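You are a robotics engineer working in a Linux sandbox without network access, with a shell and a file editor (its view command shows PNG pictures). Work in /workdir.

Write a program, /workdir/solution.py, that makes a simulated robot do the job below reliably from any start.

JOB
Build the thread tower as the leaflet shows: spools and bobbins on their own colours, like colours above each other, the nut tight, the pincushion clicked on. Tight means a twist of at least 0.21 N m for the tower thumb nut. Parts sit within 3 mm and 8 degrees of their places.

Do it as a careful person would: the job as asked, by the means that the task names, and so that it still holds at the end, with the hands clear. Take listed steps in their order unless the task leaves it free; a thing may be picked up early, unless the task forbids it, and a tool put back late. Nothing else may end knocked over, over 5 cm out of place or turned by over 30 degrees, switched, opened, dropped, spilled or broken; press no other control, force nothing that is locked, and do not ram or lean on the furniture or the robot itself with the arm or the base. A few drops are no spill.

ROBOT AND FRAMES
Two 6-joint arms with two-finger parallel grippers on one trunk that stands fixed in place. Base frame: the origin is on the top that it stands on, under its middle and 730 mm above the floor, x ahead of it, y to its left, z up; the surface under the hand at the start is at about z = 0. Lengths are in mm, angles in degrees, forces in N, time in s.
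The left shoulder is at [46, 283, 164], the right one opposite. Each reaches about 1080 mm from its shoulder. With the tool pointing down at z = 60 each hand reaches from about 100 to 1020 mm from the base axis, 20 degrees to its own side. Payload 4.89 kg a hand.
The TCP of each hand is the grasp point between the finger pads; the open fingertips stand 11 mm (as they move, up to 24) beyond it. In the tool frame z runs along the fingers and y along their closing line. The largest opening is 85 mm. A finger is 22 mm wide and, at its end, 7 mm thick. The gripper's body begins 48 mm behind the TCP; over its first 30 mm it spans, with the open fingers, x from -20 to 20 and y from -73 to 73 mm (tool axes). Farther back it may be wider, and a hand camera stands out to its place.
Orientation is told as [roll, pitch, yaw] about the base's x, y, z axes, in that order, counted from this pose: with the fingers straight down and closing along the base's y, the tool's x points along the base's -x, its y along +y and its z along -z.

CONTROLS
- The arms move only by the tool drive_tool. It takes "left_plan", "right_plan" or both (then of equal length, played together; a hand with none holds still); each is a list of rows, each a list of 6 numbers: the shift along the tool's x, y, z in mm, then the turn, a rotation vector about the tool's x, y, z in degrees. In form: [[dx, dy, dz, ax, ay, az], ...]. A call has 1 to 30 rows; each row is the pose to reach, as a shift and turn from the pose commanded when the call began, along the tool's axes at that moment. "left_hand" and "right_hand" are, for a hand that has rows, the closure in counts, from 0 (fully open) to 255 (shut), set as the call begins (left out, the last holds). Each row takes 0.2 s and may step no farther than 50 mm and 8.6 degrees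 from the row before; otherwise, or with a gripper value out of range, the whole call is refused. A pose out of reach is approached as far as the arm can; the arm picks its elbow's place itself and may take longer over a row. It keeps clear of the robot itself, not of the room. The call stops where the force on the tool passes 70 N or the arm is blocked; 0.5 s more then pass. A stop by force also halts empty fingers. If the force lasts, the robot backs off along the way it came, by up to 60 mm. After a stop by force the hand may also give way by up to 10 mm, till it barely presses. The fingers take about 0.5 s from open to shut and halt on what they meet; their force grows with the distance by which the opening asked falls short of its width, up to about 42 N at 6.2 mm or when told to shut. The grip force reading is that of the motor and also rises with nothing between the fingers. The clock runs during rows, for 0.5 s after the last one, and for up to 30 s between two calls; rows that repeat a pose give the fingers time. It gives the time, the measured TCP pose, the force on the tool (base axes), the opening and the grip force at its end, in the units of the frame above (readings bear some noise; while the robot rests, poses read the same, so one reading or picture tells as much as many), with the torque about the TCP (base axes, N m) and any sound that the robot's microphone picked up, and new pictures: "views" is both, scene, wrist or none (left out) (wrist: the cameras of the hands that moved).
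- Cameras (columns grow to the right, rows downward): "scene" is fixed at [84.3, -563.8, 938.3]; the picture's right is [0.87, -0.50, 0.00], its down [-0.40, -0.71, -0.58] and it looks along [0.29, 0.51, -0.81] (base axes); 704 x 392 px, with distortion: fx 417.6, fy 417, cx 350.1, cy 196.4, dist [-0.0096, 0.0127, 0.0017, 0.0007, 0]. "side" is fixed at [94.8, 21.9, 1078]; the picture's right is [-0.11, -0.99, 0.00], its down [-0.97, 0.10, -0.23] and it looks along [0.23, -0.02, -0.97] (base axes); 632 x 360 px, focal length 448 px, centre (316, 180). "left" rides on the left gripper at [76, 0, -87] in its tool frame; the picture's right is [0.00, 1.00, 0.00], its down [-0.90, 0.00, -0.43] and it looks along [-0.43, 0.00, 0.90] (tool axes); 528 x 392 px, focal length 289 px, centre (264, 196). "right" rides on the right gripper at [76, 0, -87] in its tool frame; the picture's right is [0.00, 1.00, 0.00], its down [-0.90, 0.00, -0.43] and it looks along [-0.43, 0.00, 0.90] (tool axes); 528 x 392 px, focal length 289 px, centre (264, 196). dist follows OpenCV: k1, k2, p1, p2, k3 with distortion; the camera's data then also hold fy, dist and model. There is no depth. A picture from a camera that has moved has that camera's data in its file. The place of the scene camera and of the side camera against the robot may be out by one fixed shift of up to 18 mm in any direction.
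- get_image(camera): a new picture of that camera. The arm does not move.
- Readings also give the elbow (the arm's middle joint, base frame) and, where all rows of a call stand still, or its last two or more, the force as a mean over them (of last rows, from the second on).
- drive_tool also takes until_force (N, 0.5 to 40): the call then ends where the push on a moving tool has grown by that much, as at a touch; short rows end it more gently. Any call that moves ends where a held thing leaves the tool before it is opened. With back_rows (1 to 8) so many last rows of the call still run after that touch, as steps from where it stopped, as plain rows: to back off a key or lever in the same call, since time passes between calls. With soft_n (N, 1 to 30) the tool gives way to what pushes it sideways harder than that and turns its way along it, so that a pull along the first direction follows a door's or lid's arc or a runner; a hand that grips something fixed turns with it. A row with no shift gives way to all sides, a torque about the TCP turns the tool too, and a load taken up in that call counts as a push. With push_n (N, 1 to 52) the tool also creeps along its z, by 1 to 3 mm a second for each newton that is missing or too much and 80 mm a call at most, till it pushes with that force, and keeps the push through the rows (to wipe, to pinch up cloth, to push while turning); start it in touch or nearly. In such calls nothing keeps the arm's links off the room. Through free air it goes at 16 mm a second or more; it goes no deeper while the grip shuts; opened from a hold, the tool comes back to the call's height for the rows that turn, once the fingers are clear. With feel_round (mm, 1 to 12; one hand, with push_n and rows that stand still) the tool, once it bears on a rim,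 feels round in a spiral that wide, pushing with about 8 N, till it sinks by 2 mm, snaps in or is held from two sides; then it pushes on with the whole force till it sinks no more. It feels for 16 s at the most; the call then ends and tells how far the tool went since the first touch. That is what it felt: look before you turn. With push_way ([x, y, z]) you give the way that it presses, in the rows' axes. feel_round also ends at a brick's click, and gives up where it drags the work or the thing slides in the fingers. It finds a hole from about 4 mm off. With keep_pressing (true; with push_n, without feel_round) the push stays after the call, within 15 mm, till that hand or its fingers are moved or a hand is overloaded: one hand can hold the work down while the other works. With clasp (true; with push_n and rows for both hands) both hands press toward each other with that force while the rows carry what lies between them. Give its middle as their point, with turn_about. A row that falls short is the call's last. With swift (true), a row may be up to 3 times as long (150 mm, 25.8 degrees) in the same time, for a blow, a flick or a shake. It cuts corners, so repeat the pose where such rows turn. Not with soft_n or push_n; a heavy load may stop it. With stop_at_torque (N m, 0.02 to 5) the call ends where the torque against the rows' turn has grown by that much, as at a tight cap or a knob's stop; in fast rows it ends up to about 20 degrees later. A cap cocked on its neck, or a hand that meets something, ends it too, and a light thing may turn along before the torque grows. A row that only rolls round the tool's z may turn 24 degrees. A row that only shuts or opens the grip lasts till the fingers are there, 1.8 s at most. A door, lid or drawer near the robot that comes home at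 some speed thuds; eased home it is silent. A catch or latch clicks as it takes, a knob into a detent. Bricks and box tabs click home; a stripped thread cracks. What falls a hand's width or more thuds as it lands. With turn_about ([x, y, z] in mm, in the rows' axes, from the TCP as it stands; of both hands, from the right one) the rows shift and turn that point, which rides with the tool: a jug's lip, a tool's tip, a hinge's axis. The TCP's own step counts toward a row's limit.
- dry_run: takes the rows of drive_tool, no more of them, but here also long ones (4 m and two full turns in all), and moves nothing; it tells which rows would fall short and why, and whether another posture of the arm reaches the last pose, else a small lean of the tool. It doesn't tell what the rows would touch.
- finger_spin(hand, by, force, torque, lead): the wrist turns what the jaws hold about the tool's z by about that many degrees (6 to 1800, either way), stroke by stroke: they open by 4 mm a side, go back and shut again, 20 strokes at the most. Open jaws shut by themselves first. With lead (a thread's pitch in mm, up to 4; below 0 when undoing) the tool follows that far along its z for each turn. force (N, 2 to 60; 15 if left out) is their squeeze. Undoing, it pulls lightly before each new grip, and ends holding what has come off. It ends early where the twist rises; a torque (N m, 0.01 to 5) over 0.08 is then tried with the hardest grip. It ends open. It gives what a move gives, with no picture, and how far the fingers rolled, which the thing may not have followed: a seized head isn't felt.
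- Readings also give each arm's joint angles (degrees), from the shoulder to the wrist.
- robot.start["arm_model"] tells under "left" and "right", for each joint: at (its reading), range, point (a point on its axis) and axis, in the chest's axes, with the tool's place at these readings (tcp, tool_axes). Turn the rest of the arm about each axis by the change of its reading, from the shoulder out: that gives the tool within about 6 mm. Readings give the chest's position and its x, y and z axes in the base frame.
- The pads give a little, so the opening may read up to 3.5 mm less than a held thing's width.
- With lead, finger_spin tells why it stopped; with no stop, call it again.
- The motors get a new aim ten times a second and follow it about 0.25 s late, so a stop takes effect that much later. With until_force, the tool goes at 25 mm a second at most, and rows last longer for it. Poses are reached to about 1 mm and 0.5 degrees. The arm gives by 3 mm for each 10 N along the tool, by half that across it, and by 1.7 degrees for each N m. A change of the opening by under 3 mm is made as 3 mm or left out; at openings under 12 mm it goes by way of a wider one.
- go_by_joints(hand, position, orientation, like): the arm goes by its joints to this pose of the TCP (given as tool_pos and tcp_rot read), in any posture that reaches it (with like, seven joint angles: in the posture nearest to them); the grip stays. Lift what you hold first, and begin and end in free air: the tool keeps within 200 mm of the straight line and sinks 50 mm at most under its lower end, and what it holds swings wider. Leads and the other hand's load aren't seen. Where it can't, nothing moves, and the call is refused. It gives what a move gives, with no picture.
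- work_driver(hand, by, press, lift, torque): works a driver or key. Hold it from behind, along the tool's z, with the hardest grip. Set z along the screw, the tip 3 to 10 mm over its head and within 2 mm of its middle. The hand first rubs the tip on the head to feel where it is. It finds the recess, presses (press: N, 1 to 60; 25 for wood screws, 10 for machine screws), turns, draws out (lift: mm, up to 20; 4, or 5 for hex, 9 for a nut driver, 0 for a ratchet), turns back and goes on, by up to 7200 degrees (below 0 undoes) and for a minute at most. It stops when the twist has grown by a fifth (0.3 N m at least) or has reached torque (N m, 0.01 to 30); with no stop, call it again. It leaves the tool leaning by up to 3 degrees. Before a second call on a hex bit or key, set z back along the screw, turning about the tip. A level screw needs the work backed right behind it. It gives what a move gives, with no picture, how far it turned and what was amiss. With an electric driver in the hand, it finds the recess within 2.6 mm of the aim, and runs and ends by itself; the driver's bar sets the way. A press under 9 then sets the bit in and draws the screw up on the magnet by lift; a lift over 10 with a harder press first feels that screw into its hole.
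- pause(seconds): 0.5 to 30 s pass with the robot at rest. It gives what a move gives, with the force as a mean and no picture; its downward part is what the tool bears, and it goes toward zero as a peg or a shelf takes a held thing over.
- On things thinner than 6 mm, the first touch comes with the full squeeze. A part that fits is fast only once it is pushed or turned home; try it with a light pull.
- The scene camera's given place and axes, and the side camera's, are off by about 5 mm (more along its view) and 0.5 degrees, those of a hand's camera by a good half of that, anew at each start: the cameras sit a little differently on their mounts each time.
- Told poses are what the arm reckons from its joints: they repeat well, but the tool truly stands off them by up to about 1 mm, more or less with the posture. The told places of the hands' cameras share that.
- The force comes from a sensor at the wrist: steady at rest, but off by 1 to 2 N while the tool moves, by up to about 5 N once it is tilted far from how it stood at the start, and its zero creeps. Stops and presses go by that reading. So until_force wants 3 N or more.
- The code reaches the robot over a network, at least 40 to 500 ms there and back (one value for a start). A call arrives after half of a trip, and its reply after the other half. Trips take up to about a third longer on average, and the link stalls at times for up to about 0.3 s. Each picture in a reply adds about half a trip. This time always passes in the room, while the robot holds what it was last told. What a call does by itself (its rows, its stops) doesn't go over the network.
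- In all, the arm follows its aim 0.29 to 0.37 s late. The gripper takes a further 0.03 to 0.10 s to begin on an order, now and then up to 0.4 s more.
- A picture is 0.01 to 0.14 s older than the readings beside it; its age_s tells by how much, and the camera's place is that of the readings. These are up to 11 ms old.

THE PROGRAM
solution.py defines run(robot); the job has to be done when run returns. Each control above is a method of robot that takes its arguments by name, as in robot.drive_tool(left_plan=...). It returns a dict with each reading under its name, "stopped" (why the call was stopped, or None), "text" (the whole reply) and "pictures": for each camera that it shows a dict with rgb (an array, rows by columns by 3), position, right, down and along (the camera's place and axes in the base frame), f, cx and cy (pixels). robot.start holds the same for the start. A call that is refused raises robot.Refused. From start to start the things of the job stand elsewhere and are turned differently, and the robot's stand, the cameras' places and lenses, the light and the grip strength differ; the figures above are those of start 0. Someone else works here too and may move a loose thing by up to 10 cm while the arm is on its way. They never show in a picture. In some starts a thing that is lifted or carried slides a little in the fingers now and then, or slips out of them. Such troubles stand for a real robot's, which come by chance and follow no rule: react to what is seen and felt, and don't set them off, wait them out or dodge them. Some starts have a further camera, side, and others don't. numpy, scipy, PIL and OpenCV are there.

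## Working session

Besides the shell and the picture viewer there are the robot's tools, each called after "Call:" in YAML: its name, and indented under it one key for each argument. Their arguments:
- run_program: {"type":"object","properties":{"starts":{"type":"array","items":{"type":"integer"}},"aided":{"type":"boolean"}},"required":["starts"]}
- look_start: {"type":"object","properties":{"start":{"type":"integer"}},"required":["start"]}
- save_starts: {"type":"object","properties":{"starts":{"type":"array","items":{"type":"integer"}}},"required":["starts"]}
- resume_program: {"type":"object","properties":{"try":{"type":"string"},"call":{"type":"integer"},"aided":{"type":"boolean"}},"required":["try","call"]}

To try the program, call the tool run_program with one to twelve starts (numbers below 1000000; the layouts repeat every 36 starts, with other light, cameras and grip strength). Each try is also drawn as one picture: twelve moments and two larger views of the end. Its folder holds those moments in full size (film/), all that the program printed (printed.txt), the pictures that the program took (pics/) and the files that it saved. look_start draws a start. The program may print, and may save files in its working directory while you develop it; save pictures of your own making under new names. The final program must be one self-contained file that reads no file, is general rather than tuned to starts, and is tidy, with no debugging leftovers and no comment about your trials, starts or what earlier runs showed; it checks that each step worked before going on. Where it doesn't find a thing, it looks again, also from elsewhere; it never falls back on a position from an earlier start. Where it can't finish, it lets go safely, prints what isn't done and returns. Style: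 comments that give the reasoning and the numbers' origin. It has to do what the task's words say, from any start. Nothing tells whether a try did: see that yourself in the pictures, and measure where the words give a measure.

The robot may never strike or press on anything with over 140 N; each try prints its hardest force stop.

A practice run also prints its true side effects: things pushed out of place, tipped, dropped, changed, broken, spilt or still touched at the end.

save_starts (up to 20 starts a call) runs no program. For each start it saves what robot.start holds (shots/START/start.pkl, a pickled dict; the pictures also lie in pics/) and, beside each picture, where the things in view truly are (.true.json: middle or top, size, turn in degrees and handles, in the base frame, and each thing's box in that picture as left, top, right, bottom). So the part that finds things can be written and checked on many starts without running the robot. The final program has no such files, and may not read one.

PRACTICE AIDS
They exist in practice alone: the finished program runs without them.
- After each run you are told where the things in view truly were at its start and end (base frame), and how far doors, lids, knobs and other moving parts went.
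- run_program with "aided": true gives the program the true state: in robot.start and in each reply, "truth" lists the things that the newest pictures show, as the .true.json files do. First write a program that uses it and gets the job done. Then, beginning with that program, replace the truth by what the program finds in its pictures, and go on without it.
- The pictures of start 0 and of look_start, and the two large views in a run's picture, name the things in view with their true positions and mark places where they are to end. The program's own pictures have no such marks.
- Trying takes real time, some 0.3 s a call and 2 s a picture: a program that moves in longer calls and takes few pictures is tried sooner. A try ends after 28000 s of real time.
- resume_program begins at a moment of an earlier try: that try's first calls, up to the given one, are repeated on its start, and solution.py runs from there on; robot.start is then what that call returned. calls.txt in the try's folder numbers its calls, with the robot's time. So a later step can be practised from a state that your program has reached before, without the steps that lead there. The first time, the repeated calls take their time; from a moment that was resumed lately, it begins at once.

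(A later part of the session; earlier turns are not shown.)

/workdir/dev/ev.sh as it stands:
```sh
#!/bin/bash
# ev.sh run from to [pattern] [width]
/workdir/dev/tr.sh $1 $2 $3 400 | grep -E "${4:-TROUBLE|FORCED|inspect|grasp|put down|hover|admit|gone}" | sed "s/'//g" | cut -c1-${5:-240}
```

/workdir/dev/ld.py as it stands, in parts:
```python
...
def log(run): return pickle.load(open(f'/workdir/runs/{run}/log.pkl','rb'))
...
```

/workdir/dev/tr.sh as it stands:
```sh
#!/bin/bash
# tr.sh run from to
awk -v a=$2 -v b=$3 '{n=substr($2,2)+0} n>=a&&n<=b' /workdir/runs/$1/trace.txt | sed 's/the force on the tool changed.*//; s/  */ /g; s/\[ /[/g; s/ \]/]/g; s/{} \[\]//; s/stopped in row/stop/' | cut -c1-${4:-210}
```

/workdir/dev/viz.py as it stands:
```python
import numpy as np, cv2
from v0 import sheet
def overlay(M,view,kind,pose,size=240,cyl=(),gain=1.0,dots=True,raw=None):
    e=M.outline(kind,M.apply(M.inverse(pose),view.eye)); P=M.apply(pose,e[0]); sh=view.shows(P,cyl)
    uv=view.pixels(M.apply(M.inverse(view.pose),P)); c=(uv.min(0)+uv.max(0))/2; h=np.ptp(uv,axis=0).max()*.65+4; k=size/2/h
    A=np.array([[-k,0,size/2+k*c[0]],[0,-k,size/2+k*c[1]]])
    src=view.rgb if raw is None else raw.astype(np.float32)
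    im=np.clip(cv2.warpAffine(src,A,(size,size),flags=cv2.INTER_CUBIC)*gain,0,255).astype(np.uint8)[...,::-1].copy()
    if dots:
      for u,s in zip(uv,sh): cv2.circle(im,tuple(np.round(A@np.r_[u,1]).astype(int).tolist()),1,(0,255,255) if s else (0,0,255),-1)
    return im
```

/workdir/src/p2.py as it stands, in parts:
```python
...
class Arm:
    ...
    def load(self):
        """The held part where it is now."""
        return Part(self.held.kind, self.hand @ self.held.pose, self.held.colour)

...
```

```bash
cd /workdir && cat dev/ld.py; python3 - <<'E'
import pickle,numpy as np
np.set_printoptions(precision=0,suppress=True,linewidth=200)
L=pickle.load(open('runs/037_start53/log.pkl','rb'))
prev=None
for i,(n,k,o) in enumerate(L):
    if 810<i<1090 and isinstance(o,dict) and 'right_joint angles' in o and n!='dry_run':
        j=np.array(o['right_joint angles'])
        print(i,n,np.array(o['right_tool_pos']),np.array(o['right_tcp_rot']),j,o.get('stopped') and o['stopped'][:70])
E
```

```text
import sys,pickle,types,numpy as np,cv2
sys.path.insert(0,'/workdir/dev')
np.set_printoptions(precision=2,suppress=True,linewidth=200)
M=types.ModuleType('M'); sys.modules['M']=M
exec(compile(''.join(open(f'/workdir/src/p{i}.py').read() for i in (1,2,3)),'sol','exec'),M.__dict__)
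M.trace=lambda *a:None; M.truth=lambda *a:''; M.extras=lambda r:''
def log(run): return pickle.load(open(f'/workdir/runs/{run}/log.pkl','rb'))
def view(L,i,cal):
    o=L[i][2]; side=list(o['pictures'])[0]
    a=M.Arm.__new__(M.Arm); a.side=side; a.heard=''; a.mount,a.offset=cal[side]; a.read(o)
    v=M.View(o['pictures'][side],a); v.raw=np.array(o['pictures'][side]['rgb']); v.truth=o.get('truth'); return v
def crop(v,p,half,size=260,gain=1.3):
    c=v.pixels(M.apply(M.inverse(v.pose),p)); h=half*v.focus/M.norm(v.eye-p); k=size/2/h
    A=np.array([[k,0,size/2-k*c[0]],[0,k,size/2-k*c[1]]])
    return np.clip(cv2.warpAffine(v.raw.astype(np.float32),A,(size,size),flags=cv2.INTER_CUBIC)*gain,0,255).astype(np.uint8)[...,::-1].copy()
def sheet(ims,n,out='/workdir/tmp/a.png'):
    ims=list(ims)+[np.zeros_like(ims[0])]*(-len(ims)%n)
    cv2.imwrite(out,np.vstack([np.hstack(ims[i:i+n]) for i in range(0,len(ims),n)]))
from viz import overlay
class FA(M.Arm):
    def __init__(s,side,start):
        s.side=side; s.sign=1 if side=='left' else -1; s.mount=np.eye(4); s.offset=np.zeros(3); s.heard=''; s.held=None
        s.shoulder=np.add(start["arm_model"][side]["point"][0], start["chest position"])
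def bearings(L,hook=None):
    """Replay the first look round; returns the Job and a function giving the view of call i."""
    P=[x[2] for x in L if isinstance(x[2],dict) and x[2].get('pictures')][:16]
    J=M.Job.__new__(M.Job); J.arms=[FA(s,L[0][2]) for s in ('left','right')]; J.active=None; J.tower=[]; J.loose=[]; J.trays={}; J.furniture=[]; J.felt=[]; J.searches=0; J.park=lambda a:None
    def mk(o):
        a=J.arms['right' in o['pictures']]; a.read(o); v=M.View(o['pictures'][a.side],a); v.raw=np.array(o['pictures'][a.side]['rgb']); v.truth=o.get('truth'); return v
    J.look_at=lambda *a: mk(P.pop(0))
    if hook: hook(J)
    try: J.get_bearings()
    except IndexError: print('MORE',[k.name for k in M.LOOSE_KINDS if J.lacking(k)])
    return J,lambda i: mk(L[i][2])
811 drive_tool [ 311. -204.  164.] [  0.   0. 150.] [  17.  -22.    0.  135.  113.   90. -133.] None
812 drive_tool [ 310. -204.  164.] [  0.   0. 150.] [  17.  -22.    0.  135.  113.   90. -133.] None
814 drive_tool [ 300. -186.  199.] [-0.  0. 41.] [ 21. -23.   0. 130. 107.  90. -20.] None
815 drive_tool [ 291. -169.  232.] [  0.   0. -60.] [ 24. -24.   0. 125. 102.  90.  84.] None
816 drive_tool [ 291. -169.  232.] [  0.   0. -60.] [ 24. -24.   0. 125. 102.  90.  84.] None
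818 drive_tool [ 275. -224.  232.] [ 0. -0. 30.] [ 15. -33.   0. 130.  97.  90. -15.] None
819 drive_tool [ 275. -224.  232.] [ 0.  0. 30.] [ 15. -33.   0. 130.  97.  90. -15.] None
821 drive_tool [ 331. -239.  232.] [  0.   0. 120.] [  10.  -26.    0.  127.  100.   90. -110.] None
822 drive_tool [ 331. -239.  232.] [  0.   0. 120.] [  10.  -26.    0.  127.  100.   90. -110.] None
824 drive_tool [ 331. -228.  187.] [-0.  0. 11.] [ 12. -23.   0. 132. 109.  90.   1.] None
825 drive_tool [ 332. -218.  144.] [  0.  -0. -90.] [ 13. -19.   0. 136. 118.  90. 104.] None
826 drive_tool [ 332. -218.  144.] [ -0.  -0. -90.] [ 13. -19.   0. 136. 117.  90. 103.] None
828 drive_tool [ 329. -221.  144.] [0. 0. 0.] [ 13. -20.   0. 137. 117.  90.  13.] None
829 drive_tool [ 329. -221.  144.] [0. 0. 0.] [ 13. -20.   0. 137. 117.  90.  13.] None
831 drive_tool [ 332. -223.  144.] [ 0. -0. 90.] [ 12. -19.   0. 136. 117.  90. -78.] None
832 drive_tool [ 332. -223.  144.] [-0. -0. 90.] [ 12. -20.   0. 137. 117.  90. -78.] None
834 drive_tool [197.  -6. 136.] [  0.  -0. -30.] [ 54.  -2.   0. 125. 123.  90.  84.] None
835 drive_tool [197.  -6. 136.] [  0.  -0. -30.] [ 54.  -2.   0. 125. 122.  90.  84.] None
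837 drive_tool [198.  -9. 137.] [-0. -0. 60.] [ 54.  -3.   0. 125. 123.  90.  -6.] None
838 drive_tool [198.  -9. 137.] [-0. -0. 60.] [ 54.  -3.   0. 125. 123.  90.  -6.] None
840 drive_tool [198. -10. 171.] [-0. -0. 60.] [ 53.  -5.   0. 122. 117.  90.  -6.] None
841 drive_tool [202.  -8. 171.] [  0.  -0. 150.] [ 53.  -5.   0. 121. 116.  90. -97.] None
842 drive_tool [201.  -8. 137.] [  0.  -0. 150.] [ 53.  -2.   0. 124. 122.  90. -97.] None
843 drive_tool [201.  -8. 138.] [  0.  -0. 150.] [ 53.  -2.   0. 124. 122.  90. -97.] None
845 drive_tool [201.  -8. 141.] [  0.  -0. 150.] [ 53.  -3.   0. 124. 121.  90. -97.] None
846 drive_tool [164. -58. 140.] [-0. -0. 41.] [ 53. -12.   0. 132. 120.  90.  12.] None
847 drive_tool [ 127. -106.  141.] [  0.   0. -60.] [ 53. -22.   0. 139. 117.  90. 114.] None
848 drive_tool [ 127. -106.  137.] [  0.  -0. -60.] [ 53. -22.   0. 139. 117.  90. 114.] None
849 drive_tool [ 127. -106.  137.] [  0.   0. -60.] [ 53. -22.   0. 139. 117.  90. 114.] None
851 drive_tool [ 126. -109.  137.] [ 0.  0. 30.] [ 53. -22.   0. 139. 117.  90.  23.] None
852 drive_tool [ 126. -109.  137.] [ 0.  0. 30.] [ 53. -22.   0. 139. 117.  90.  23.] None
854 drive_tool [ 131. -110.  137.] [  0.  -0. 120.] [ 52. -22.   0. 139. 117.  90. -68.] None
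855 drive_tool [ 131. -110.  137.] [ -0.   0. 120.] [ 52. -22.   0. 139. 117.  90. -68.] None
857 drive_tool [ 233. -162.  197.] [ 0.  0. 26.] [ 31. -28.   0. 133. 105.  90.   5.] None
858 drive_tool [ 326. -208.  252.] [  0.   0. -60.] [ 15. -24.   0. 123.  98.  90.  76.] None
859 drive_tool [ 326. -208.  252.] [  0.   0. -60.] [ 15. -24.   0. 123.  98.  90.  75.] None
861 drive_tool [ 243. -249.  223.] [ 0. -0.  0.] [ 11. -41.   0. 134.  93.  90.  10.] None
862 drive_tool [ 244. -249.  223.] [ 0. -0.  0.] [ 11. -41.   0. 134.  93.  90.  11.] None
864 drive_tool [ 403. -248.  223.] [0. 0. 0.] [  6. -16.   0. 122. 106.  90.   6.] None
865 drive_tool [ 403. -249.  223.] [ 0. -0.  0.] [  6. -16.   0. 122. 106.  90.   6.] None
867 drive_tool [ 334. -293.  252.] [-0.  0. 70.] [ -2. -31.   0. 126.  95.  90. -72.] None
868 drive_tool [ 334. -293.  252.] [-0.  0. 70.] [ -1. -31.   0. 126.  95.  90. -72.] None
870 drive_tool [ 401. -403.  280.] [ -0. -15. 100.] [ -29.  -22.    0.  116.   84.   79. -131.] None
872 drive_tool [ 401. -403.  280.] [ -0. -15. 100.] [ -29.  -22.    0.  116.   84.   79. -130.] None
873 drive_tool [ 401. -403.  280.] [ -0. -15. 100.] [ -29.  -22.    0.  116.   84.   79. -130.] None
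875 drive_tool [ 401. -403.  280.] [ -0. -15. 100.] [ -29.  -22.    0.  116.   84.   79. -130.] None
876 drive_tool [ 401. -403.  280.] [ -0. -15. 100.] [ -29.  -22.    0.  116.   84.   79. -130.] None
878 drive_tool [ 401. -403.  280.] [ -0. -15. 100.] [ -29.  -22.    0.  116.   84.   79. -130.] None
879 drive_tool [ 401. -403.  280.] [ -0. -15. 100.] [ -29.  -22.    0.  116.   84.   79. -130.] None
881 drive_tool [ 401. -403.  280.] [ -0. -15. 100.] [ -29.  -22.    0.  116.   84.   79. -130.] None
882 drive_tool [ 401. -403.  280.] [ -0. -15. 100.] [ -29.  -22.    0.  116.   84.   79. -130.] None
884 drive_tool [ 401. -403.  280.] [ -0. -15. 100.] [ -29.  -22.    0.  116.   84.   79. -130.] None
886 drive_tool [ 364. -302.  256.] [-0. -8.  5.] [ -4. -32.   0. 128. 103.  89.  -9.] None
887 drive_tool [ 330. -204.  232.] [ -0.   0. -90.] [ 16. -23.   0. 125. 102.  90. 106.] None
888 drive_tool [ 330. -204.  233.] [ -0.   0. -90.] [ 16. -23.   0. 125. 102.  90. 106.] None
890 drive_tool [ 290. -243.  233.] [-0.  0.  0.] [ 10. -33.   0. 130.  96.  90.  10.] None
891 drive_tool [ 290. -244.  233.] [-0.  0.  0.] [ 10. -33.   0. 130.  96.  90.  10.] None
893 drive_tool [ 330. -284.  233.] [ 0.  0. 90.] [  0. -31.   0. 128.  98.  90. -90.] None
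894 drive_tool [ 330. -284.  233.] [ 0.  0. 90.] [  0. -31.   0. 129.  98.  90. -90.] None
896 drive_tool [ 330. -219.  144.] [  0.   0. -30.] [ 13. -19.   0. 136. 117.  90.  43.] None
897 drive_tool [ 330. -219.  144.] [  0.   0. -30.] [ 13. -19.   0. 136. 117.  90.  43.] None
899 drive_tool [ 331. -223.  144.] [-0. -0. 60.] [ 12. -20.   0. 137. 118.  90. -48.] None
900 drive_tool [ 331. -223.  144.] [-0. -0. 60.] [ 12. -20.   0. 137. 118.  90. -48.] None
902 drive_tool [ 335. -222.  144.] [  0.  -0. 150.] [  12.  -19.    0.  136.  117.   90. -138.] None
903 drive_tool [ 335. -222.  144.] [  0.  -0. 150.] [  12.  -19.    0.  136.  117.   90. -138.] None
905 drive_tool [ 253. -148.  141.] [-0. -0. 41.] [ 31. -20.   0. 137. 118.  90. -10.] None
906 drive_tool [178. -80. 140.] [ -0.  -0. -60.] [ 49. -14.   0. 134. 119.  90. 109.] None
907 drive_tool [178. -80. 140.] [ -0.  -0. -60.] [ 49. -14.   0. 134. 119.  90. 109.] None
909 drive_tool [177. -84. 140.] [ 0. -0. 30.] [ 49. -16.   0. 135. 120.  90.  19.] None
910 drive_tool [177. -84. 140.] [ 0. -0. 30.] [ 49. -16.   0. 135. 120.  90.  19.] None
912 drive_tool [181. -84. 140.] [  0.   0. 120.] [ 48. -15.   0. 134. 119.  90. -72.] None
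913 drive_tool [181. -84. 140.] [  0.   0. 120.] [ 48. -15.   0. 134. 119.  90. -72.] None
915 drive_tool [175. -73. 188.] [ 0. -0. 11.] [ 50. -17.   0. 128. 111.  90.  39.] None
916 drive_tool [170. -63. 233.] [  0.   0. -90.] [ 52. -18.   0. 122. 104.  90. 142.] None
917 drive_tool [170. -63. 233.] [  0.   0. -90.] [ 52. -18.   0. 122. 104.  90. 142.] None
919 drive_tool [ 129. -104.  232.] [0. 0. 0.] [ 53. -27.   0. 127. 100.  90.  53.] None
920 drive_tool [ 129. -104.  232.] [ 0.  0. -0.] [ 53. -27.   0. 127. 100.  90.  53.] None
922 drive_tool [ 170. -145.  232.] [ 0. -0. 90.] [ 41. -32.   0. 129.  98.  90. -49.] None
923 drive_tool [ 170. -145.  232.] [-0. -0. 90.] [ 41. -32.   0. 129.  98.  90. -49.] None
925 drive_tool [ 329. -220.  144.] [ -0.   0. -30.] [ 13. -19.   0. 136. 117.  90.  43.] None
926 drive_tool [ 329. -220.  144.] [ -0.  -0. -30.] [ 13. -20.   0. 136. 117.  90.  43.] None
928 drive_tool [ 330. -224.  144.] [ 0.  0. 60.] [ 12. -20.   0. 137. 117.  90. -48.] None
929 drive_tool [ 330. -224.  144.] [ 0.  0. 60.] [ 12. -20.   0. 137. 117.  90. -48.] None
931 drive_tool [ 333. -223.  144.] [  0.  -0. 150.] [  12.  -19.    0.  136.  117.   90. -138.] None
932 drive_tool [ 333. -223.  144.] [  0.  -0. 150.] [  12.  -19.    0.  136.  117.   90. -138.] None
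934 drive_tool [ 329. -220.   84.] [ -0. -25. 142.] [   0.   -6.    0.  136.  110.   74. -144.] None
935 drive_tool [ 329. -220.   84.] [  0. -25. 141.] [   0.   -6.    0.  136.  109.   75. -144.] None
936 drive_tool [ 329. -220.   35.] [  0. -25. 141.] [   0.    1.    0.  139.  120.   75. -144.] None
937 drive_tool [ 329. -220.   35.] [  0. -25. 141.] [   0.    1.    0.  139.  120.   75. -144.] None
939 drive_tool [ 329. -220.   42.] [  0. -25. 141.] [   0.   -0.    0.  139.  118.   75. -144.] None
940 drive_tool [ 406. -339.   42.] [ -1.  72. 119.] [ 29.  38.   0. 146. 186. 162. -93.] None
941 drive_tool [ 406. -339.   31.] [ -1.  72. 119.] [ 29.  40.   0. 145. 189. 162. -93.] stopped in row 6 (right hand): the force on the tool changed by as muc
942 drive_tool [ 406. -339.   31.] [  1.  72. 121.] [ 29.  40.   0. 145. 188. 162. -94.] None
943 drive_tool [ 406. -339.   31.] [  1.  72. 121.] [ 29.  40.   0. 145. 188. 162. -94.] stopped in row 1 (right hand): the arm was blocked (arm near the robot
1064 drive_tool [ 406. -339.   31.] [  1.  72. 121.] [ 29.  40.   0. 145. 188. 162. -94.] None
1084 drive_tool [ 406. -339.   31.] [  1.  72. 121.] [ 29.  40.   0. 145. 188. 162. -94.] stopped in row 1 (right hand): the arm was blocked (arm near the robot
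```

```bash
cd /workdir; python3 - <<'E'
import pickle,numpy as np
np.set_printoptions(precision=0,suppress=True,linewidth=200)
L=pickle.load(open('runs/037_start53/log.pkl','rb'))
print(L[0][2]['arm_model']['right']['range'])
for i,(n,k,o) in enumerate(L):
    if 939<i<2290 and isinstance(o,dict) and 'right_joint angles' in o and n!='dry_run' and 'right_plan' in k:
        j=np.array(o['right_joint angles'])
        print(i,np.array(o['right_tool_pos']),np.array(o['right_tcp_rot']),j,np.array(o['right_contact_force']),o.get('stopped') and o['stopped'][28:90])
import collections
print(collections.Counter((o if isinstance(o,str) else o['text'])[:260] for n,k,o in L[944:1064] if n=='dry_run').most_common(3))
print(L[938][2]['text'])
E
```

```text
[[-170.0, 170.0], [-95.0, 112.0], [0.0, 0.0], [2.0, 164.0], [-66.0, 273.0], [-170.0, 170.0], [-175.0, 175.0]]
940 [ 406. -339.   42.] [ -1.  72. 119.] [ 29.  38.   0. 146. 186. 162. -93.] [ 1. -2.  1.] None
941 [ 406. -339.   31.] [ -1.  72. 119.] [ 29.  40.   0. 145. 189. 162. -93.] [ 1. -2.  2.] ): the force on the tool changed by as much as was asked; the 
942 [ 406. -339.   31.] [  1.  72. 121.] [ 29.  40.   0. 145. 188. 162. -94.] [ 1. -2.  1.] None
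943 [ 406. -339.   31.] [  1.  72. 121.] [ 29.  40.   0. 145. 188. 162. -94.] [ 1. -2.  1.] ): the arm was blocked (arm near the robot's body); the comman
1064 [ 406. -339.   31.] [  1.  72. 121.] [ 29.  40.   0. 145. 188. 162. -94.] [ 1. -2.  1.] None
1084 [ 406. -339.   31.] [  1.  72. 121.] [ 29.  40.   0. 145. 188. 162. -94.] [ 1. -2.  1.] ): the arm was blocked (arm near the robot's body); the comman
1205 [ 406. -339.   31.] [  1.  72. 121.] [ 29.  40.   0. 145. 188. 162. -94.] [ 1. -2.  1.] None
1207 [ 406. -339.   31.] [  1.  72. 121.] [ 29.  40.   0. 145. 188. 162. -93.] [ 1. -2.  1.] ): the arm was blocked (arm near the robot's body); the comman
1263 [ 406. -339.   31.] [  1.  72. 121.] [ 29.  40.   0. 145. 188. 162. -93.] [ 1. -2.  1.] ): the arm was blocked (arm near the robot's body); the comman
1384 [ 406. -339.   31.] [  1.  72. 121.] [ 29.  40.   0. 145. 188. 162. -93.] [ 1. -2.  1.] None
1386 [ 406. -339.   31.] [  1.  72. 121.] [ 29.  40.   0. 145. 188. 162. -93.] [ 1. -2.  1.] ): the arm was blocked (arm near the robot's body); the comman
1507 [ 406. -339.   31.] [  1.  72. 121.] [ 29.  40.   0. 145. 188. 162. -93.] [ 1. -2.  1.] None
1509 [ 406. -339.   31.] [  1.  72. 121.] [ 29.  40.   0. 145. 188. 162. -93.] [ 1. -2.  1.] ): the arm was blocked (arm near the robot's body); the comman
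1565 [ 406. -339.   56.] [  1.  72. 121.] [ 29.  34.   0. 146. 183. 162. -94.] [ 1. -2.  0.] None
1566 [ 412. -342.   46.] [  2.  70. 123.] [  27.   36.    0.  146.  192.  159. -101.] [22. -5.  4.] ): the force on the tool passed its limit at 134 N (the readin
1568 [ 448. -365.   43.] [ -4.  73. 112.] [  22.   42.    0.  141.  196.  163. -103.] [ 76. -23.  26.] ): the force on the tool passed its limit at 187 N (the readin
1570 [ 460. -374.   34.] [-10.  74. 104.] [ 21.  43.   0. 139. 193. 164. -99.] [ 16. -28.   0.] ): the force on the tool passed its limit at 132 N (the readin
1691 [ 459. -374.   34.] [ -2.  74. 111.] [ 21.  42.   0. 138. 189. 163. -98.] [ 14. -18.   2.] None
1812 [ 459. -373.   34.] [ -3.  74. 111.] [ 21.  42.   0. 138. 190. 164. -99.] [31. -6. 16.] None
1933 [ 461. -374.   34.] [  1.  73. 114.] [ 20.  42.   0. 138. 188. 163. -98.] [ 16. -17.   2.] None
2054 [ 460. -374.   34.] [ -0.  73. 113.] [ 21.  42.   0. 139. 190. 163. -99.] [ 15.  -6. -12.] None
2074 [ 627. -414.  165.] [-78.  70.  38.] [  10.   48.    0.  110.  233.  163. -146.] [-11.  14.  -2.] ): the force on the tool passed its limit at 604 N (the readin
2093 [ 630. -420.  188.] [-82.  76.  41.] [   9.   46.    0.  112.  243.  155. -161.] [-0. -3.  3.] ): the arm was blocked (forearm on something outside); the com
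2137 [ 630. -420.  282.] [-12.  88. 111.] [   9.   34.    0.  112.  231.  156. -175.] [ 1. -2.  1.] None
2138 [ 630. -421.  282.] [ -3.  86. 119.] [   9.   32.    0.  113.  224.  157. -170.] [ 1. -2.  2.] ): the arm was blocked (arm near the robot's body); the comman
2199 [ 630. -421.  282.] [ -3.  86. 119.] [   9.   33.    0.  112.  225.  157. -170.] [ 1. -2.  1.] None
2279 [ 657. -508.  292.] [ -0. -10. 105.] [ -24.   16.    0.   79.   88.   82. -130.] [-1.  1.  0.] None
2280 [ 664. -512.  263.] [ -7.  -8. 106.] [ -26.   13.    0.   88.  102.   79. -131.] [-2.  0.  6.] ): the force on the tool passed its limit at 79 N (the reading
2282 [ 587. -488.  224.] [ -1.  -8. -15.] [-22.   2.   0. 109. 119.  90.  -7.] [0. 1. 0.] None
2283 [ 588. -489.  223.] [ -0.  -9. -15.] [-22.   2.   0. 110. 120.  89.  -8.] [0. 1. 0.] None
2284 [ 588. -489.  223.] [ -0.  -9. -15.] [-22.   2.   0. 110. 120.  89.  -8.] [0. 1. 0.] None
2286 [ 630. -530.  233.] [ 0.  0. 30.] [-24.  12.   0.  93. 105.  90. -54.] [-1.  0.  0.] None
2287 [ 630. -530.  233.] [ 0.  0. 30.] [-24.  12.   0.  93. 105.  90. -54.] [-0.  0.  0.] None
2289 [ 656. -549.  233.] [ 0.  0. 75.] [ -25.   16.    0.   89.  104.   90. -100.] [-0.  0.  0.] None
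[("right hand would fall short: row 1 (row 1: the arm would meet the robot's body; short by 12.0 mm and 0.0 degrees; another posture of the arm reaches the last pose)", 21), ("right hand would fall short: row 1, 2, 3, 4 (row 1: the arm would meet the robot's body; short by 109.0 mm and 0.0 degrees; another posture of the arm reaches the last pose)", 17), ("right hand would fall short: row 1 (row 1: the arm would meet the robot's body; short by 10.0 mm and 0.0 degrees; another posture of the arm reaches the last pose)", 15)]
every row is in reach
```

```bash
cd /workdir && for s in 48 50 51; do echo == $s; dev/ev.sh 037_start$s 500 3000 "TROUBLE|FORCED|grasp thimble [0-9]|put down|admit thimble \[" | cut -c1-150; done; grep -c . runs/037_start48/trace.txt; grep " dry" runs/037_start48/trace.txt | tail -3 | cut -c1-250; cat dev/pics.py | head -30
```

```text
== 48
1234.6 #572 grasp thimble 6.99 [258.85 82.95 22. -105. 0.] 17.0 -165.0 0 tilt 0
1244.8 #577 FORCED DROP thimble
1250.7 #580 TROUBLE the thimble slipped out of the fingers
1299.0 #602 admit thimble [259.99 18.44 7.99] q 0.58 shown 2.92 tilt 97
1310.7 #612 grasp thimble 9.05 [248.76 -473.78 25.04 90. -20.] 17.0 180.0 -20 tilt 0
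1320.1 #617 FORCED DROP thimble
1324.2 #620 TROUBLE the thimble slipped out of the fingers
1395.1 #652 admit thimble [246.41 -565.44 11.] q 0.59 shown 3.00 tilt 0
1398.8 #654 grasp thimble 13.58 [246.41 -565.44 16.73 80. -10.] 17.0 180.0 -10 tilt 0
== 50
 794.2 #513 put down [321.34 -234.07 22.45 -75. 73.54] tilt 85
 810.3 #525 TROUBLE the thumb nut hasnt stayed where it was put
1073.3 #601 grasp thimble 13.29 [281.21 115.39 25.04 -90. 20.] 17.0 -185.0 20 tilt 0
1080.8 #606 FORCED DROP thimble
1084.0 #609 TROUBLE the thimble slipped out of the fingers
1121.8 #629 admit thimble [284.23 78.93 7.99] q 0.67 shown 3.00 tilt 97
1129.9 #633 grasp thimble 13.77 [224.76 -352.23 26.14 15. 35.] 17.0 175.0 35 tilt 0
1138.4 #639 FORCED DROP thimble
1142.1 #642 TROUBLE the thimble slipped out of the fingers
1193.3 #673 admit thimble [245.83 -327.32 14.99] q 0.65 shown 3.00 tilt 97
1202.6 #678 grasp thimble 52.84 [284.07 75.94 17. -92.99 0.] 22 267.01 0.0 tilt 97
1211.1 #685 put down [330. 200.96 24.61 -90. 0.] tilt 97
1230.8 #698 admit thimble [330.09 204.15 14.99] q 0.63 shown 3.00 tilt 97
1236.2 #700 grasp thimble 10.68 [333.09 204.13 22.23 -0.29 -10.] 17.0 359.71 74.39 tilt 97
1244.8 #706 put down [270. 160.96 22.32 45. 74.39] tilt 13
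1261.0 #718 TROUBLE the thimble hasnt stayed where it was put
1300.9 #738 admit thimble [282.71 179.81 14.99] q 0.51 shown 3.00 tilt 97
1305.4 #740 grasp thimble 10.68 [280.42 177.88 22.23 -139.97 -10.] 17.0 220.03 74.39 tilt 97
1317.7 #747 put down [270. 160.96 22.32 45. 74.39] tilt 14
1333.6 #759 admit thimble [271.31 160.35 18.] q 0.68 shown 3.00 tilt 0
1336.4 #761 grasp thimble 6.82 [271.31 160.35 22. -175. 0.] 17.0 -175.0 0 tilt 0
1366.7 #779 grasp thimble 12.01 [243.56 -329.28 22.23 -138.99 -10.] 17.0 221.01 74.39 tilt 97
1380.2 #789 put down [341.34 -254.07 22.32 -75. 74.39] tilt 13
1396.1 #801 admit thimble [340.56 -254.24 18.] q 0.59 shown 3.00 tilt 0
1401.1 #803 grasp thimble 6.97 [340.56 -254.24 22. 5. 0.] 17.0 5.0 0 tilt 0
1408.8 #808 FORCED DROP thimble
1412.8 #811 TROUBLE the thimble slipped out of the fingers
1445.2 #829 admit thimble [305.87 -252.13 14.99] q 0.57 shown 3.00 tilt 97
1450.4 #831 grasp thimble 11.83 [306.7 -249.24 22.23 74.03 -10.] 17.0 74.03 74.39 tilt 97
1460.5 #838 put down [381.34 -394.07 22.32 105. 74.39] tilt 14
1479.6 #851 admit thimble [381.5 -392. 18.] q 0.57 shown 3.00 tilt 0
1484.7 #853 grasp thimble 6.97 [381.5 -392. 22. 5. 0.] 17.0 5.0 0 tilt 0
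1492.3 #858 FORCED DROP thimble
1495.6 #861 TROUBLE the thimble slipped out of the fingers
1527.7 #879 admit thimble [340.62 -398.37 14.99] q 0.60 shown 3.00 tilt 97
1533.4 #881 grasp thimble 17.15 [348.03 -393.26 22.23 34.56 -10.] 17.0 34.56 74.39 tilt 97
1543.9 #888 put down [381.34 -394.07 22.32 105. 74.39] tilt 13
1563.2 #901 admit thimble [381.67 -389.39 18.] q 0.57 shown 3.00 tilt 0
1567.5 #903 grasp thimble 7.02 [381.67 -389.39 22. 40. 0.] 17.0 5.0 0 tilt 0
1601.1 #925 FORCED DROP pincushion
1605.1 #928 TROUBLE the pincushion slipped out of the fingers
== 51
 897.5 #547 FORCED DROP thumb nut
 901.3 #550 TROUBLE the thumb nut slipped out of the fingers
 959.9 #582 put down [392. -428. 23.54 -60. 65.] tilt 85
 996.1 #603 put down [392. -428. 23.71 -60. 65.] tilt 1
1025.2 #622 TROUBLE the thumb nut slipped out of the fingers
1308.9 #705 grasp thimble 11.27 [357.77 69.29 23.73 -90. 10.] 17.0 -90.0 10 tilt 0
1317.0 #710 FORCED DROP thimble
1321.8 #713 TROUBLE the thimble slipped out of the fingers
1363.0 #734 admit thimble [352.12 39.87 10.7] q 0.61 shown 3.00 tilt 180
1371.4 #738 grasp thimble 25.58 [221.03 -475.95 26.14 20. 35.] 17.0 90.0 35 tilt 0
1380.2 #743 FORCED DROP thimble
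1384.0 #746 TROUBLE the thimble slipped out of the fingers
1433.8 #771 admit thimble [229.16 -434.74 14.99] q 0.54 shown 3.00 tilt 97
1453.0 #777 grasp thimble 22.38 [357.31 42.87 24.64 30. 50.] 17.0 30.0 -45.0 tilt 180
1462.5 #783 TROUBLE the thimble slipped out of the fingers
1499.6 #802 admit thimble [310.53 120.66 14.99] q 0.55 shown 3.00 tilt 97
1508.8 #805 grasp thimble 14.76 [309.56 126.58 22.23 99.27 -10.] 17.0 99.27 74.39 tilt 97
1518.7 #811 put down [272. 112. 22.32 45. 74.39] tilt 14
1536.4 #823 TROUBLE the thimble hasnt stayed where it was put
1579.0 #843 admit thimble [301.85 131.92 14.99] q 0.59 shown 3.00 tilt 97
1583.5 #845 grasp thimble 10.68 [303.37 129.33 22.23 -59.38 -10.] 17.0 300.62 74.39 tilt 97
1594.5 #851 put down [272. 112. 22.32 45. 74.39] tilt 13
1612.8 #863 TROUBLE the thimble hasnt stayed where it was put
1655.5 #883 admit thimble [284.38 175.46 14.99] q 0.55 shown 3.00 tilt 97
1661.6 #885 grasp thimble 12.33 [281.5 176.3 22.94 -16.26 70.] 17.0 -16.26 -27.0 tilt 97
1671.5 #891 put down [312. 132. 24.19 -15. -27.] tilt 1
1689.5 #903 admit thimble [321.04 132.82 18.] q 0.66 shown 3.00 tilt 0
1693.2 #905 grasp thimble 6.86 [321.04 132.82 22. -100. 0.] 17.0 -100.0 0 tilt 0
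1722.8 #922 grasp thimble 22.06 [226.16 -434.81 26.44 1.32 70.] 17.0 1.32 -27.0 tilt 97
1732.9 #928 put down [432. -388. 24.19 45. -27.] tilt 0
1752.4 #940 admit thimble [441.39 -380.39 18.] q 0.62 shown 3.00 tilt 0
1755.4 #942 grasp thimble 6.81 [441.39 -380.39 22. 100. 0.] 17.0 100.0 0 tilt 0
1764.4 #947 FORCED DROP thimble
1769.0 #950 TROUBLE the thimble slipped out of the fingers
1807.3 #969 admit thimble [446.89 -367.59 14.99] q 0.69 shown 3.00 tilt 97
1817.4 #972 grasp thimble 13.07 [446.99 -370.59 22.94 -88.06 -15.] 17.0 271.94 69.39 tilt 97
1826.9 #978 put down [392. -448. 23.02 -90. 69.39] tilt 13
1844.9 #990 admit thimble [390.29 -443.78 18.] q 0.68 shown 3.00 tilt 0
1848.0 #992 grasp thimble 6.81 [390.29 -443.78 22. 100. 0.] 17.0 100.0 0 tilt 0
1856.5 #997 FORCED DROP thimble
1860.2 #1000 TROUBLE the thimble slipped out of the fingers
1897.6 #1019 admit thimble [400.02 -438.19 14.99] q 0.65 shown 3.00 tilt 97
1909.0 #1022 grasp thimble 13.07 [397.91 -440.32 22.94 -134.73 -15.] 17.0 225.27 69.39 tilt 97
1919.6 #1029 put down [392. -368. 23.02 -120. 69.39] tilt 13
1938.7 #1041 admit thimble [394.67 -365.35 18.] q 0.60 shown 3.00 tilt 0
1941.6 #1043 grasp thimble 6.81 [394.67 -365.35 22. 100. 0.] 17.0 100.0 0 tilt 0
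1974.4 #1063 FORCED DROP pincushion
1978.3 #1066 TROUBLE the pincushion slipped out of the fingers
2028.7 #1093 TROUBLE the pincushion slipped out of the fingers
854
1304.8 #609 dry [ 248.76 -473.78   25.04   85.    -20.  ] right hand would fall short: row 3, 5 (row 3: the arm would meet the robot's body; short by 8.0 mm and 0.0 degrees; another posture of the arm reaches the last pose)
1304.8 #610 dry [ 248.76 -473.78   25.04   85.    -20.  ] right hand would fall short: row 4, 6 (row 4: the arm would meet the robot's body; short by 8.0 mm and 0.0 degrees; another posture of the arm reaches the last pose)
1324.2 #621 dry [ 248.4  -472.97  224.14  -30.     10.  ] right hand would fall short: row 1 (row 1: the arm would meet the robot's body; short by 27.0 mm and 23.0 degrees; another posture of the arm reaches the last pose)
# usage: pics.py out.png scale run:idx[:x0,y0,x1,y1] ...
import pickle,sys,numpy as np,cv2
out=sys.argv[1]; sc=float(sys.argv[2]); ims=[]; C={}
for a in sys.argv[3:]:
    p=a.split(':'); d=p[0]
    if d not in C: C={d:pickle.load(open(f'/workdir/runs/{d}/log.pkl','rb'))}
    for i in p[1].split('+'):
        i=int(i)
        while not (isinstance(C[d][i][2],dict) and C[d][i][2].get('pictures')): i-=1
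        for cam,pic in C[d][i][2]['pictures'].items():
            im=np.array(pic['rgb'])[:,:,::-1]
            if len(p)>2:
                x0,y0,x1,y1=map(int,p[2].split(',')); im=im[y0:y1,x0:x1]
            im=cv2.resize(im,None,fx=sc,fy=sc,interpolation=cv2.INTER_CUBIC)
            cv2.putText(im,f'{d} #{i}',(4,14),0,0.45,(0,255,255),1); ims.append(im)
h=max(i.shape[0] for i in ims); w=max(i.shape[1] for i in ims); n=max(1,1600//w); n=min(n,len(ims))
S=np.zeros((h*-(-len(ims)//n),w*n,3),np.uint8)
for k,i in enumerate(ims): S[k//n*h:k//n*h+i.shape[0],k%n*w:k%n*w+i.shape[1]]=i
cv2.imwrite(out,S)
```

```bash
cd /workdir && for s in 50 51 53; do grep -A1 "put down" runs/037_start$s/trace.txt | grep -v "^--" | sed 's/the force on the tool changed.*//; s/  */ /g; s/\[ /[/g; s/ \]/]/g; s/{} \[\]//; s/stopped in row/stop/' | cut -c1-190; done; dev/tr.sh 037_start48 654 700 200 | tail -22
```

```text
 760.6 #491 put down [321.34 -234.07 22.23 -75. 75.] tilt 85
 761.8 #492 drive r [321.34 -234.07 22.23 -75. 75.] 5 miss [11.59 -0.21 -2.98] F [2.4, -1.1, 0.3] w 29.6 {'until_force': 5} ['stop 3 (right hand): 
 794.2 #513 put down [321.34 -234.07 22.45 -75. 73.54] tilt 85
 795.6 #514 drive r [321.34 -234.07 22.45 -75. 73.54] 5 miss [8.78 0.18 -2.23] F [2.2, -1.0, 0.0] w 30.0 {'until_force': 5} ['stop 4 (right hand): 
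1211.1 #685 put down [330. 200.96 24.61 -90. 0.] tilt 97
1213.1 #686 drive l [330. 200.96 24.61 -90. 0.] 5 miss [0.06 0.09 0.11] F [0.4, 0.3, -0.2] w 22.2 {'until_force': 5} ['stop 5 (left hand): 
1244.8 #706 put down [270. 160.96 22.32 45. 74.39] tilt 13
1246.2 #707 drive l [270. 160.96 22.32 45. 74.39] 6 miss [10.12 -0.38 -2.61] F [0.3, -2.0, -2.1] w 18.7 {'until_force': 5} ['stop 4 (left hand): 
1317.7 #747 put down [270. 160.96 22.32 45. 74.39] tilt 14
1319.2 #748 drive l [270. 160.96 22.32 45. 74.39] 6 miss [8.79 -0.09 -2.53] F [0.4, -1.6, -2.0] w 18.3 {'until_force': 5} ['stop 4 (left hand): 
1380.2 #789 put down [341.34 -254.07 22.32 -75. 74.39] tilt 13
1381.7 #790 drive r [341.34 -254.07 22.32 -75. 74.39] 6 miss [9.31 0.09 -2.16] F [2.0, -0.6, -0.7] w 18.7 {'until_force': 5} ['stop 4 (right hand): 
1460.5 #838 put down [381.34 -394.07 22.32 105. 74.39] tilt 14
1461.8 #839 drive r [381.34 -394.07 22.32 105. 74.39] 5 miss [9.25 0.11 -2.73] F [-1.7, 3.9, 2.0] w 18.7 {'until_force': 5} ['stop 4 (right hand): 
1543.9 #888 put down [381.34 -394.07 22.32 105. 74.39] tilt 13
1545.3 #889 drive r [381.34 -394.07 22.32 105. 74.39] 6 miss [9.34 0.01 -3.16] F [-2.0, 4.6, 2.4] w 18.7 {'until_force': 5} ['stop 4 (right hand): 
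 592.9 #360 put down [332. 152. 27.36 -15. -25.] tilt 90
 594.9 #361 drive l [332. 152. 27.36 -15. -25.] 6 miss [-0.55 -0.12 0.07] F [-1.0, -0.5, 1.3] w 11.6 {'until_force': 5} []
 627.6 #381 put down [392. 172. 22.94 -0. 70.] tilt 1
 629.4 #382 drive l [392. 172. 22.94 -0. 70.] 5 miss [0.24 -0.34 -0.09] F [1.0, 4.2, 1.2] w 20.4 {'until_force': 5} []
 683.7 #416 put down [272. 172. 22.94 -0. 70.] tilt 0
 685.8 #417 drive l [272. 172. 22.94 -0. 70.] 6 miss [0.52 0.16 -0.19] F [0.0, 3.9, 2.9] w 20.4 {'until_force': 5} []
 959.9 #582 put down [392. -428. 23.54 -60. 65.] tilt 85
 961.7 #583 drive r [392. -428. 23.54 -60. 65.] 5 miss [0.24 0.18 0.31] F [0.6, 2.8, 0.3] w 29.2 {'until_force': 5} []
 996.1 #603 put down [392. -428. 23.71 -60. 65.] tilt 1
 998.1 #604 drive r [392. -428. 23.71 -60. 65.] 6 miss [-0.02 0.03 0.15] F [0.5, 1.7, 1.4] w 28.7 {'until_force': 5} []
1518.7 #811 put down [272. 112. 22.32 45. 74.39] tilt 14
1520.2 #812 drive l [272. 112. 22.32 45. 74.39] 5 miss [9.29 -0.51 -2.22] F [-0.6, 3.6, -0.4] w 18.9 {'until_force': 5} ['stop 4 (left hand): 
1594.5 #851 put down [272. 112. 22.32 45. 74.39] tilt 13
1596.0 #852 drive l [272. 112. 22.32 45. 74.39] 5 miss [9.72 -0.01 -2.56] F [-0.4, 3.1, 0.0] w 18.4 {'until_force': 5} ['stop 4 (left hand): 
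1671.5 #891 put down [312. 132. 24.19 -15. -27.] tilt 1
1673.5 #892 drive l [312. 132. 24.19 -15. -27.] 6 miss [0.15 0.47 0.35] F [-0.1, -1.0, -0.4] w 18.4 {'until_force': 5} []
1732.9 #928 put down [432. -388. 24.19 45. -27.] tilt 0
1734.9 #929 drive r [432. -388. 24.19 45. -27.] 6 miss [0.08 -0.35 0.16] F [-0.2, 0.8, 0.5] w 18.4 {'until_force': 5} []
1826.9 #978 put down [392. -448. 23.02 -90. 69.39] tilt 13
1828.9 #979 drive r [392. -448. 23.02 -90. 69.39] 6 miss [0.13 0.1 0.2] F [-0.1, 2.4, 1.0] w 18.9 {'until_force': 5} []
1919.6 #1029 put down [392. -368. 23.02 -120. 69.39] tilt 13
1921.6 #1030 drive r [392. -368. 23.02 -120. 69.39] 6 miss [-0.14 0.14 0.05] F [0.0, 0.9, 0.8] w 18.9 {'until_force': 5} []
 809.5 #482 put down [372. -328.81 22.23 120. 75.] tilt 85
 811.1 #483 drive r [372. -328.81 22.23 120. 75.] 6 miss [10.04 -0.13 -2.94] F [1.1, -2.2, 0.1] w 29.5 {'until_force': 5} ['stop 4 (right hand): 
 846.0 #503 put down [372. -328.81 22.97 120. 75.] tilt 0
 847.5 #504 drive r [372. -328.81 22.97 120. 75.] 6 miss [9.13 0.11 -3.08] F [1.8, -2.0, 1.3] w 29.2 {'until_force': 5} ['stop 4 (right hand): 
1245.4 #646 put down [390. 211.19 24.78 -90. -42.] tilt 1
1247.2 #647 drive l [390. 211.19 24.78 -90. -42.] 5 miss [0.17 0.16 0.11] F [-1.0, -1.8, 0.3] w 18.8 {'until_force': 5} []
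1309.4 #683 put down [432. -308.81 24.51 -30. -32.] tilt 3
1311.5 #684 drive r [432. -308.81 24.51 -30. -32.] 6 miss [0.14 0.2 0.01] F [1.0, -0.2, 0.0] w 18.0 {'until_force': 5} []
1345.1 #705 put down [312. -208.81 22.32 -60. 74.39] tilt 13
1346.7 #706 drive r [312. -208.81 22.32 -60. 74.39] 6 miss [9.67 0.09 -2.37] F [-0.7, -0.1, 0.1] w 18.8 {'until_force': 5} ['stop 4 (right hand): 
1447.4 #757 put down [312. -208.81 22.32 -60. 74.39] tilt 13
1448.9 #758 drive r [312. -208.81 22.32 -60. 74.39] 5 miss [9.61 -0.14 -2.57] F [-0.7, 0.0, 0.1] w 18.5 {'until_force': 5} ['stop 4 (right hand): 
1530.2 #800 put down [312. -208.81 22.32 -60. 74.39] tilt 13
1531.8 #801 drive r [312. -208.81 22.32 -60. 74.39] 6 miss [9.76 -0.22 -3.17] F [-0.5, 0.1, -0.5] w 18.8 {'until_force': 5} ['stop 4 (right hand): 
1789.2 #940 put down [412. -348.81 22.67 120. 72.] tilt 1
1791.2 #941 drive r [412. -348.81 22.67 120. 72.] 6 miss [4.8 0.03 -1.49] F [1.4, -2.2, 1.6] w 18.0 {'until_force': 5} ['stop 6 (right hand): 
1405.0 #657 drive r [246.59 -564.47 16.77 79.95 -9.94] 1 miss [-0.14 -0.15 0.02] F [1.1, 0.8, 0.4] w 16.8 {'right_hand': 255} []
1407.8 #659 drive r [246.64 -564.41 197.27 79.91 -10.05] 7 miss [0.36 0.02 0.13] F [0.9, 0.6, -0.8] w 16.8 
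1413.0 #660 drive r [260.86 -86.45 197.27 180.02 -10.3] 16 miss [-0. 1.15 -1.14] F [0.5, 1.0, 0.3] w 16.8 
1415.1 #661 drive r [260.86 -86.45 189.29 180.02 -10.3] 1 miss [-0.86 -0.45 -0.25] F [0.4, 1.0, 0.4] w 16.8 
1416.4 #662 drive r [260.61 -86.31 189.41 180.06 -10.33] 1 miss [-0.6 -0.2 -0.17] F [0.5, 1.1, 0.4] w 16.8 {'views': 'wrist'} []
1416.4 #662 hold thimble [-0.4 -0.99 0.] [-0. -0. 0.] q 0.79 shown 0.77 
1416.4 #662 hold thimble [10.2 -0.74 -8.8] [0. -1.92 -0.] q 0.63 shown 1.00 
1416.4 #662 tower [0.02 -1.19 -0.1] -0.37 q 0.69 shown 0.30 TRUE [1.9 -0.7 0.1] tilt 0 dyaw -0.3
1416.4 #662 storey base [0. 0. 0.] -0.04 q 0.77 shown 0.38 TRUE [1.9 -0.7 0.] tilt 0 dyaw -0.3
1416.4 #662 storey bobbin tier [0. 0. 0.] 0.17 q 0.67 shown 0.27 TRUE [1.9 -0.7 0.] tilt 0 dyaw 0.1
1416.4 #662 storey thimble tier [0. 0. 0.] -1.87 q 0.52 shown 0.38 
1418.0 #663 drive r [260.51 -90.16 181.3 180.02 -10.3] 1 miss [-0.19 0.04 -0.16] F [0.3, 1.0, 0.3] w 16.8 
1420.3 #664 drive r [260.48 -90.19 160.3 180.06 -10.21] 6 miss [-0.77 -0.09 -3.1] F [0.6, 1.2, 1.3] w 16.8 {'until_force': 4} ['stop 6 (right hand): 
1420.3 #664 thread 0.18
1421.7 #665 drive r [260.32 -90.19 163.48 -179.83 -10.] 1 miss [-0.1 0.02 0.02] F [0.5, 1.2, 0.8] w 30.4 {'right_hand': 164} []
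1423.6 #666 drive r [260.28 -90.18 214.14 180.17 -9.95] 4 miss [0.32 0.73 -0.2] F [0.1, 1.2, -0.3] w 30.4 
1424.8 #667 drive r [260.4 -90.41 214.19 180.17 -9.93] 1 miss [0.15 0.5 0.08] F [0.0, 1.2, -0.4] w 30.4 {'views': 'wrist'} []
1424.8 #667 seat thimble [-0.44 -0.29 0.] q 0.80 shown 1.00 turn 0.3 
1429.0 #669 drive r [400. -400. 268. 100. -15.] 12 miss [1.12 0.68 1.35] F [0.3, 0.8, -0.3] w 85.0 {'right_hand': 0} []
1431.8 #671 drive l [400.02 400.12 267.73 -99.99 -15.03] 1 miss [0.32 0.07 0.77] F [0.2, 0.0, -0.2] w 85.0 {'views': 'wrist'} []
1433.2 #672 drive r [399.82 -400.24 267.53 99.9 -15.06] 1 miss [0.48 0.5 1.02] F [0.3, 0.9, 0.0] w 85.0 {'views': 'wrist'} []
1433.2 #672 cpu 68.39
```

```bash
cd /workdir && python3 dev/pics.py tmp/a.png 1 037_start48:598+600+602
```

```text
(no output)
```

View /workdir/tmp/a.png

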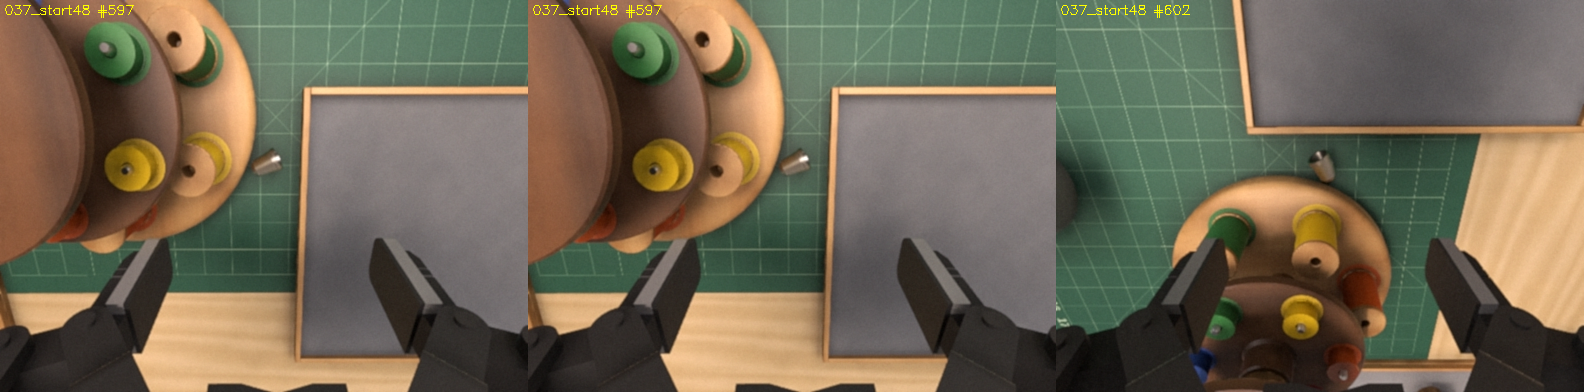

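```bash
cd /workdir && mkdir -p tmp/src_v6 && cp src/*.py tmp/src_v6/; for r in runs/037_*; do grep "inspect thimble \[" $r/trace.txt | sed 's/.*conv //' | tr '\n' ' '; echo; done; for r in runs/037_*; do grep "inspect thumb" $r/trace.txt | sed 's/.*conv //' | tr '\n' ' '; echo; done; for r in runs/037_*; do grep "inspect bobbin \[" $r/trace.txt | sed 's/.*conv //' | tr '\n' ' '; echo; done; cat dev/ed.py; cat dev/t13.py
```

```text
0.22  -0.86  0.02  
0.39  -0.24  0.31  0.35  -0.24  0.22  0.24  0.14  0.23  0.11  0.30  0.11  
0.20  0.24  0.32  -1.02  0.36  -1.02  0.21  0.26  0.18  0.44  0.25  0.36  0.17  
0.12  0.08  0.16  0.16  -0.31  0.01  -0.32  0.03  -0.24  -0.01  -0.27  -0.40  -0.06  -0.42  0.02  -0.19  -0.41  -0.32  -0.33  -0.36  -0.32  -0.41  -0.36  -0.43  -0.32  -0.39  -0.35  -0.53  -0.15  -0.10  -0.37  -0.39  -0.29  -0.41  -0.32  
0.25  
0.51  0.49  0.12  -0.33  0.24  
0.51  0.40  0.20  0.21  
0.50  0.32  0.23  
0.18 TRUE [ 1.3 -1.   0.2] tilt 0 0.50 TRUE [ 1.8 -1.5 -0.3] tilt 90 0.21 TRUE [ 1.6 -1.7  0.2] tilt 0 
0.22 TRUE [0.4 1.3 0.2] tilt 180 0.24 TRUE [0.4 0.8 0.2] tilt 180 
0.52 TRUE [-0.8 -2.  -0.3] tilt 90 0.52 TRUE [-0.8 -1.2 -0.3] tilt 90 0.56 TRUE [-0.9 -1.9 -0.3] tilt 90 0.15 TRUE [-0.2 -1.1  0.2] tilt 180 0.14 TRUE [-1.2 -0.8  0.2] tilt 180 
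0.21 TRUE [ 0.8 -0.1  0.2] tilt 0 0.20 TRUE [ 0.6 -0.4  0.2] tilt 0 

def sub(path,old,new):
    path='/workdir/src/'+path+'.py'; s=open(path).read(); assert s.count(old)==1,(path,old,s.count(old)); open(path,'w').write(s.replace(old,new))
def between(path,a,b,new):
    path='/workdir/src/'+path+'.py'; s=open(path).read(); assert s.count(a)==1,(a,s.count(a)); i=s.index(a); j=s.index(b,i+1) if b else len(s); open(path,'w').write(s[:i]+new+s[j:])
from ld import *
L=log('031_start41'); J,V=bearings(L); print(len(J.loose),[round(p.quality,2) for p in J.loose if p.kind.spots])
J.active=J.arms[0]; J.loose=[]
for k in (M.THIMBLE,M.BOBBIN,M.NUT,M.SHORT,M.SPOOL,M.LONG,M.CUSHION):
  for t in k.falls:
    p=M.Part(k,M.frame((330,330,0),30,t)); p.pose[2,3]+=7-p.bottom; J.loose=[p]
    G=sorted(J.grasps_aside(p),key=lambda g:g.cost)[:3]
    print(k.name,t,['c%.1f lean %.0f>%.0f at %.1f'%(g.cost,g.take[4],g.lean,(g.take[:3]-p.place)@p.pose[:3,2]) for g in G])
```

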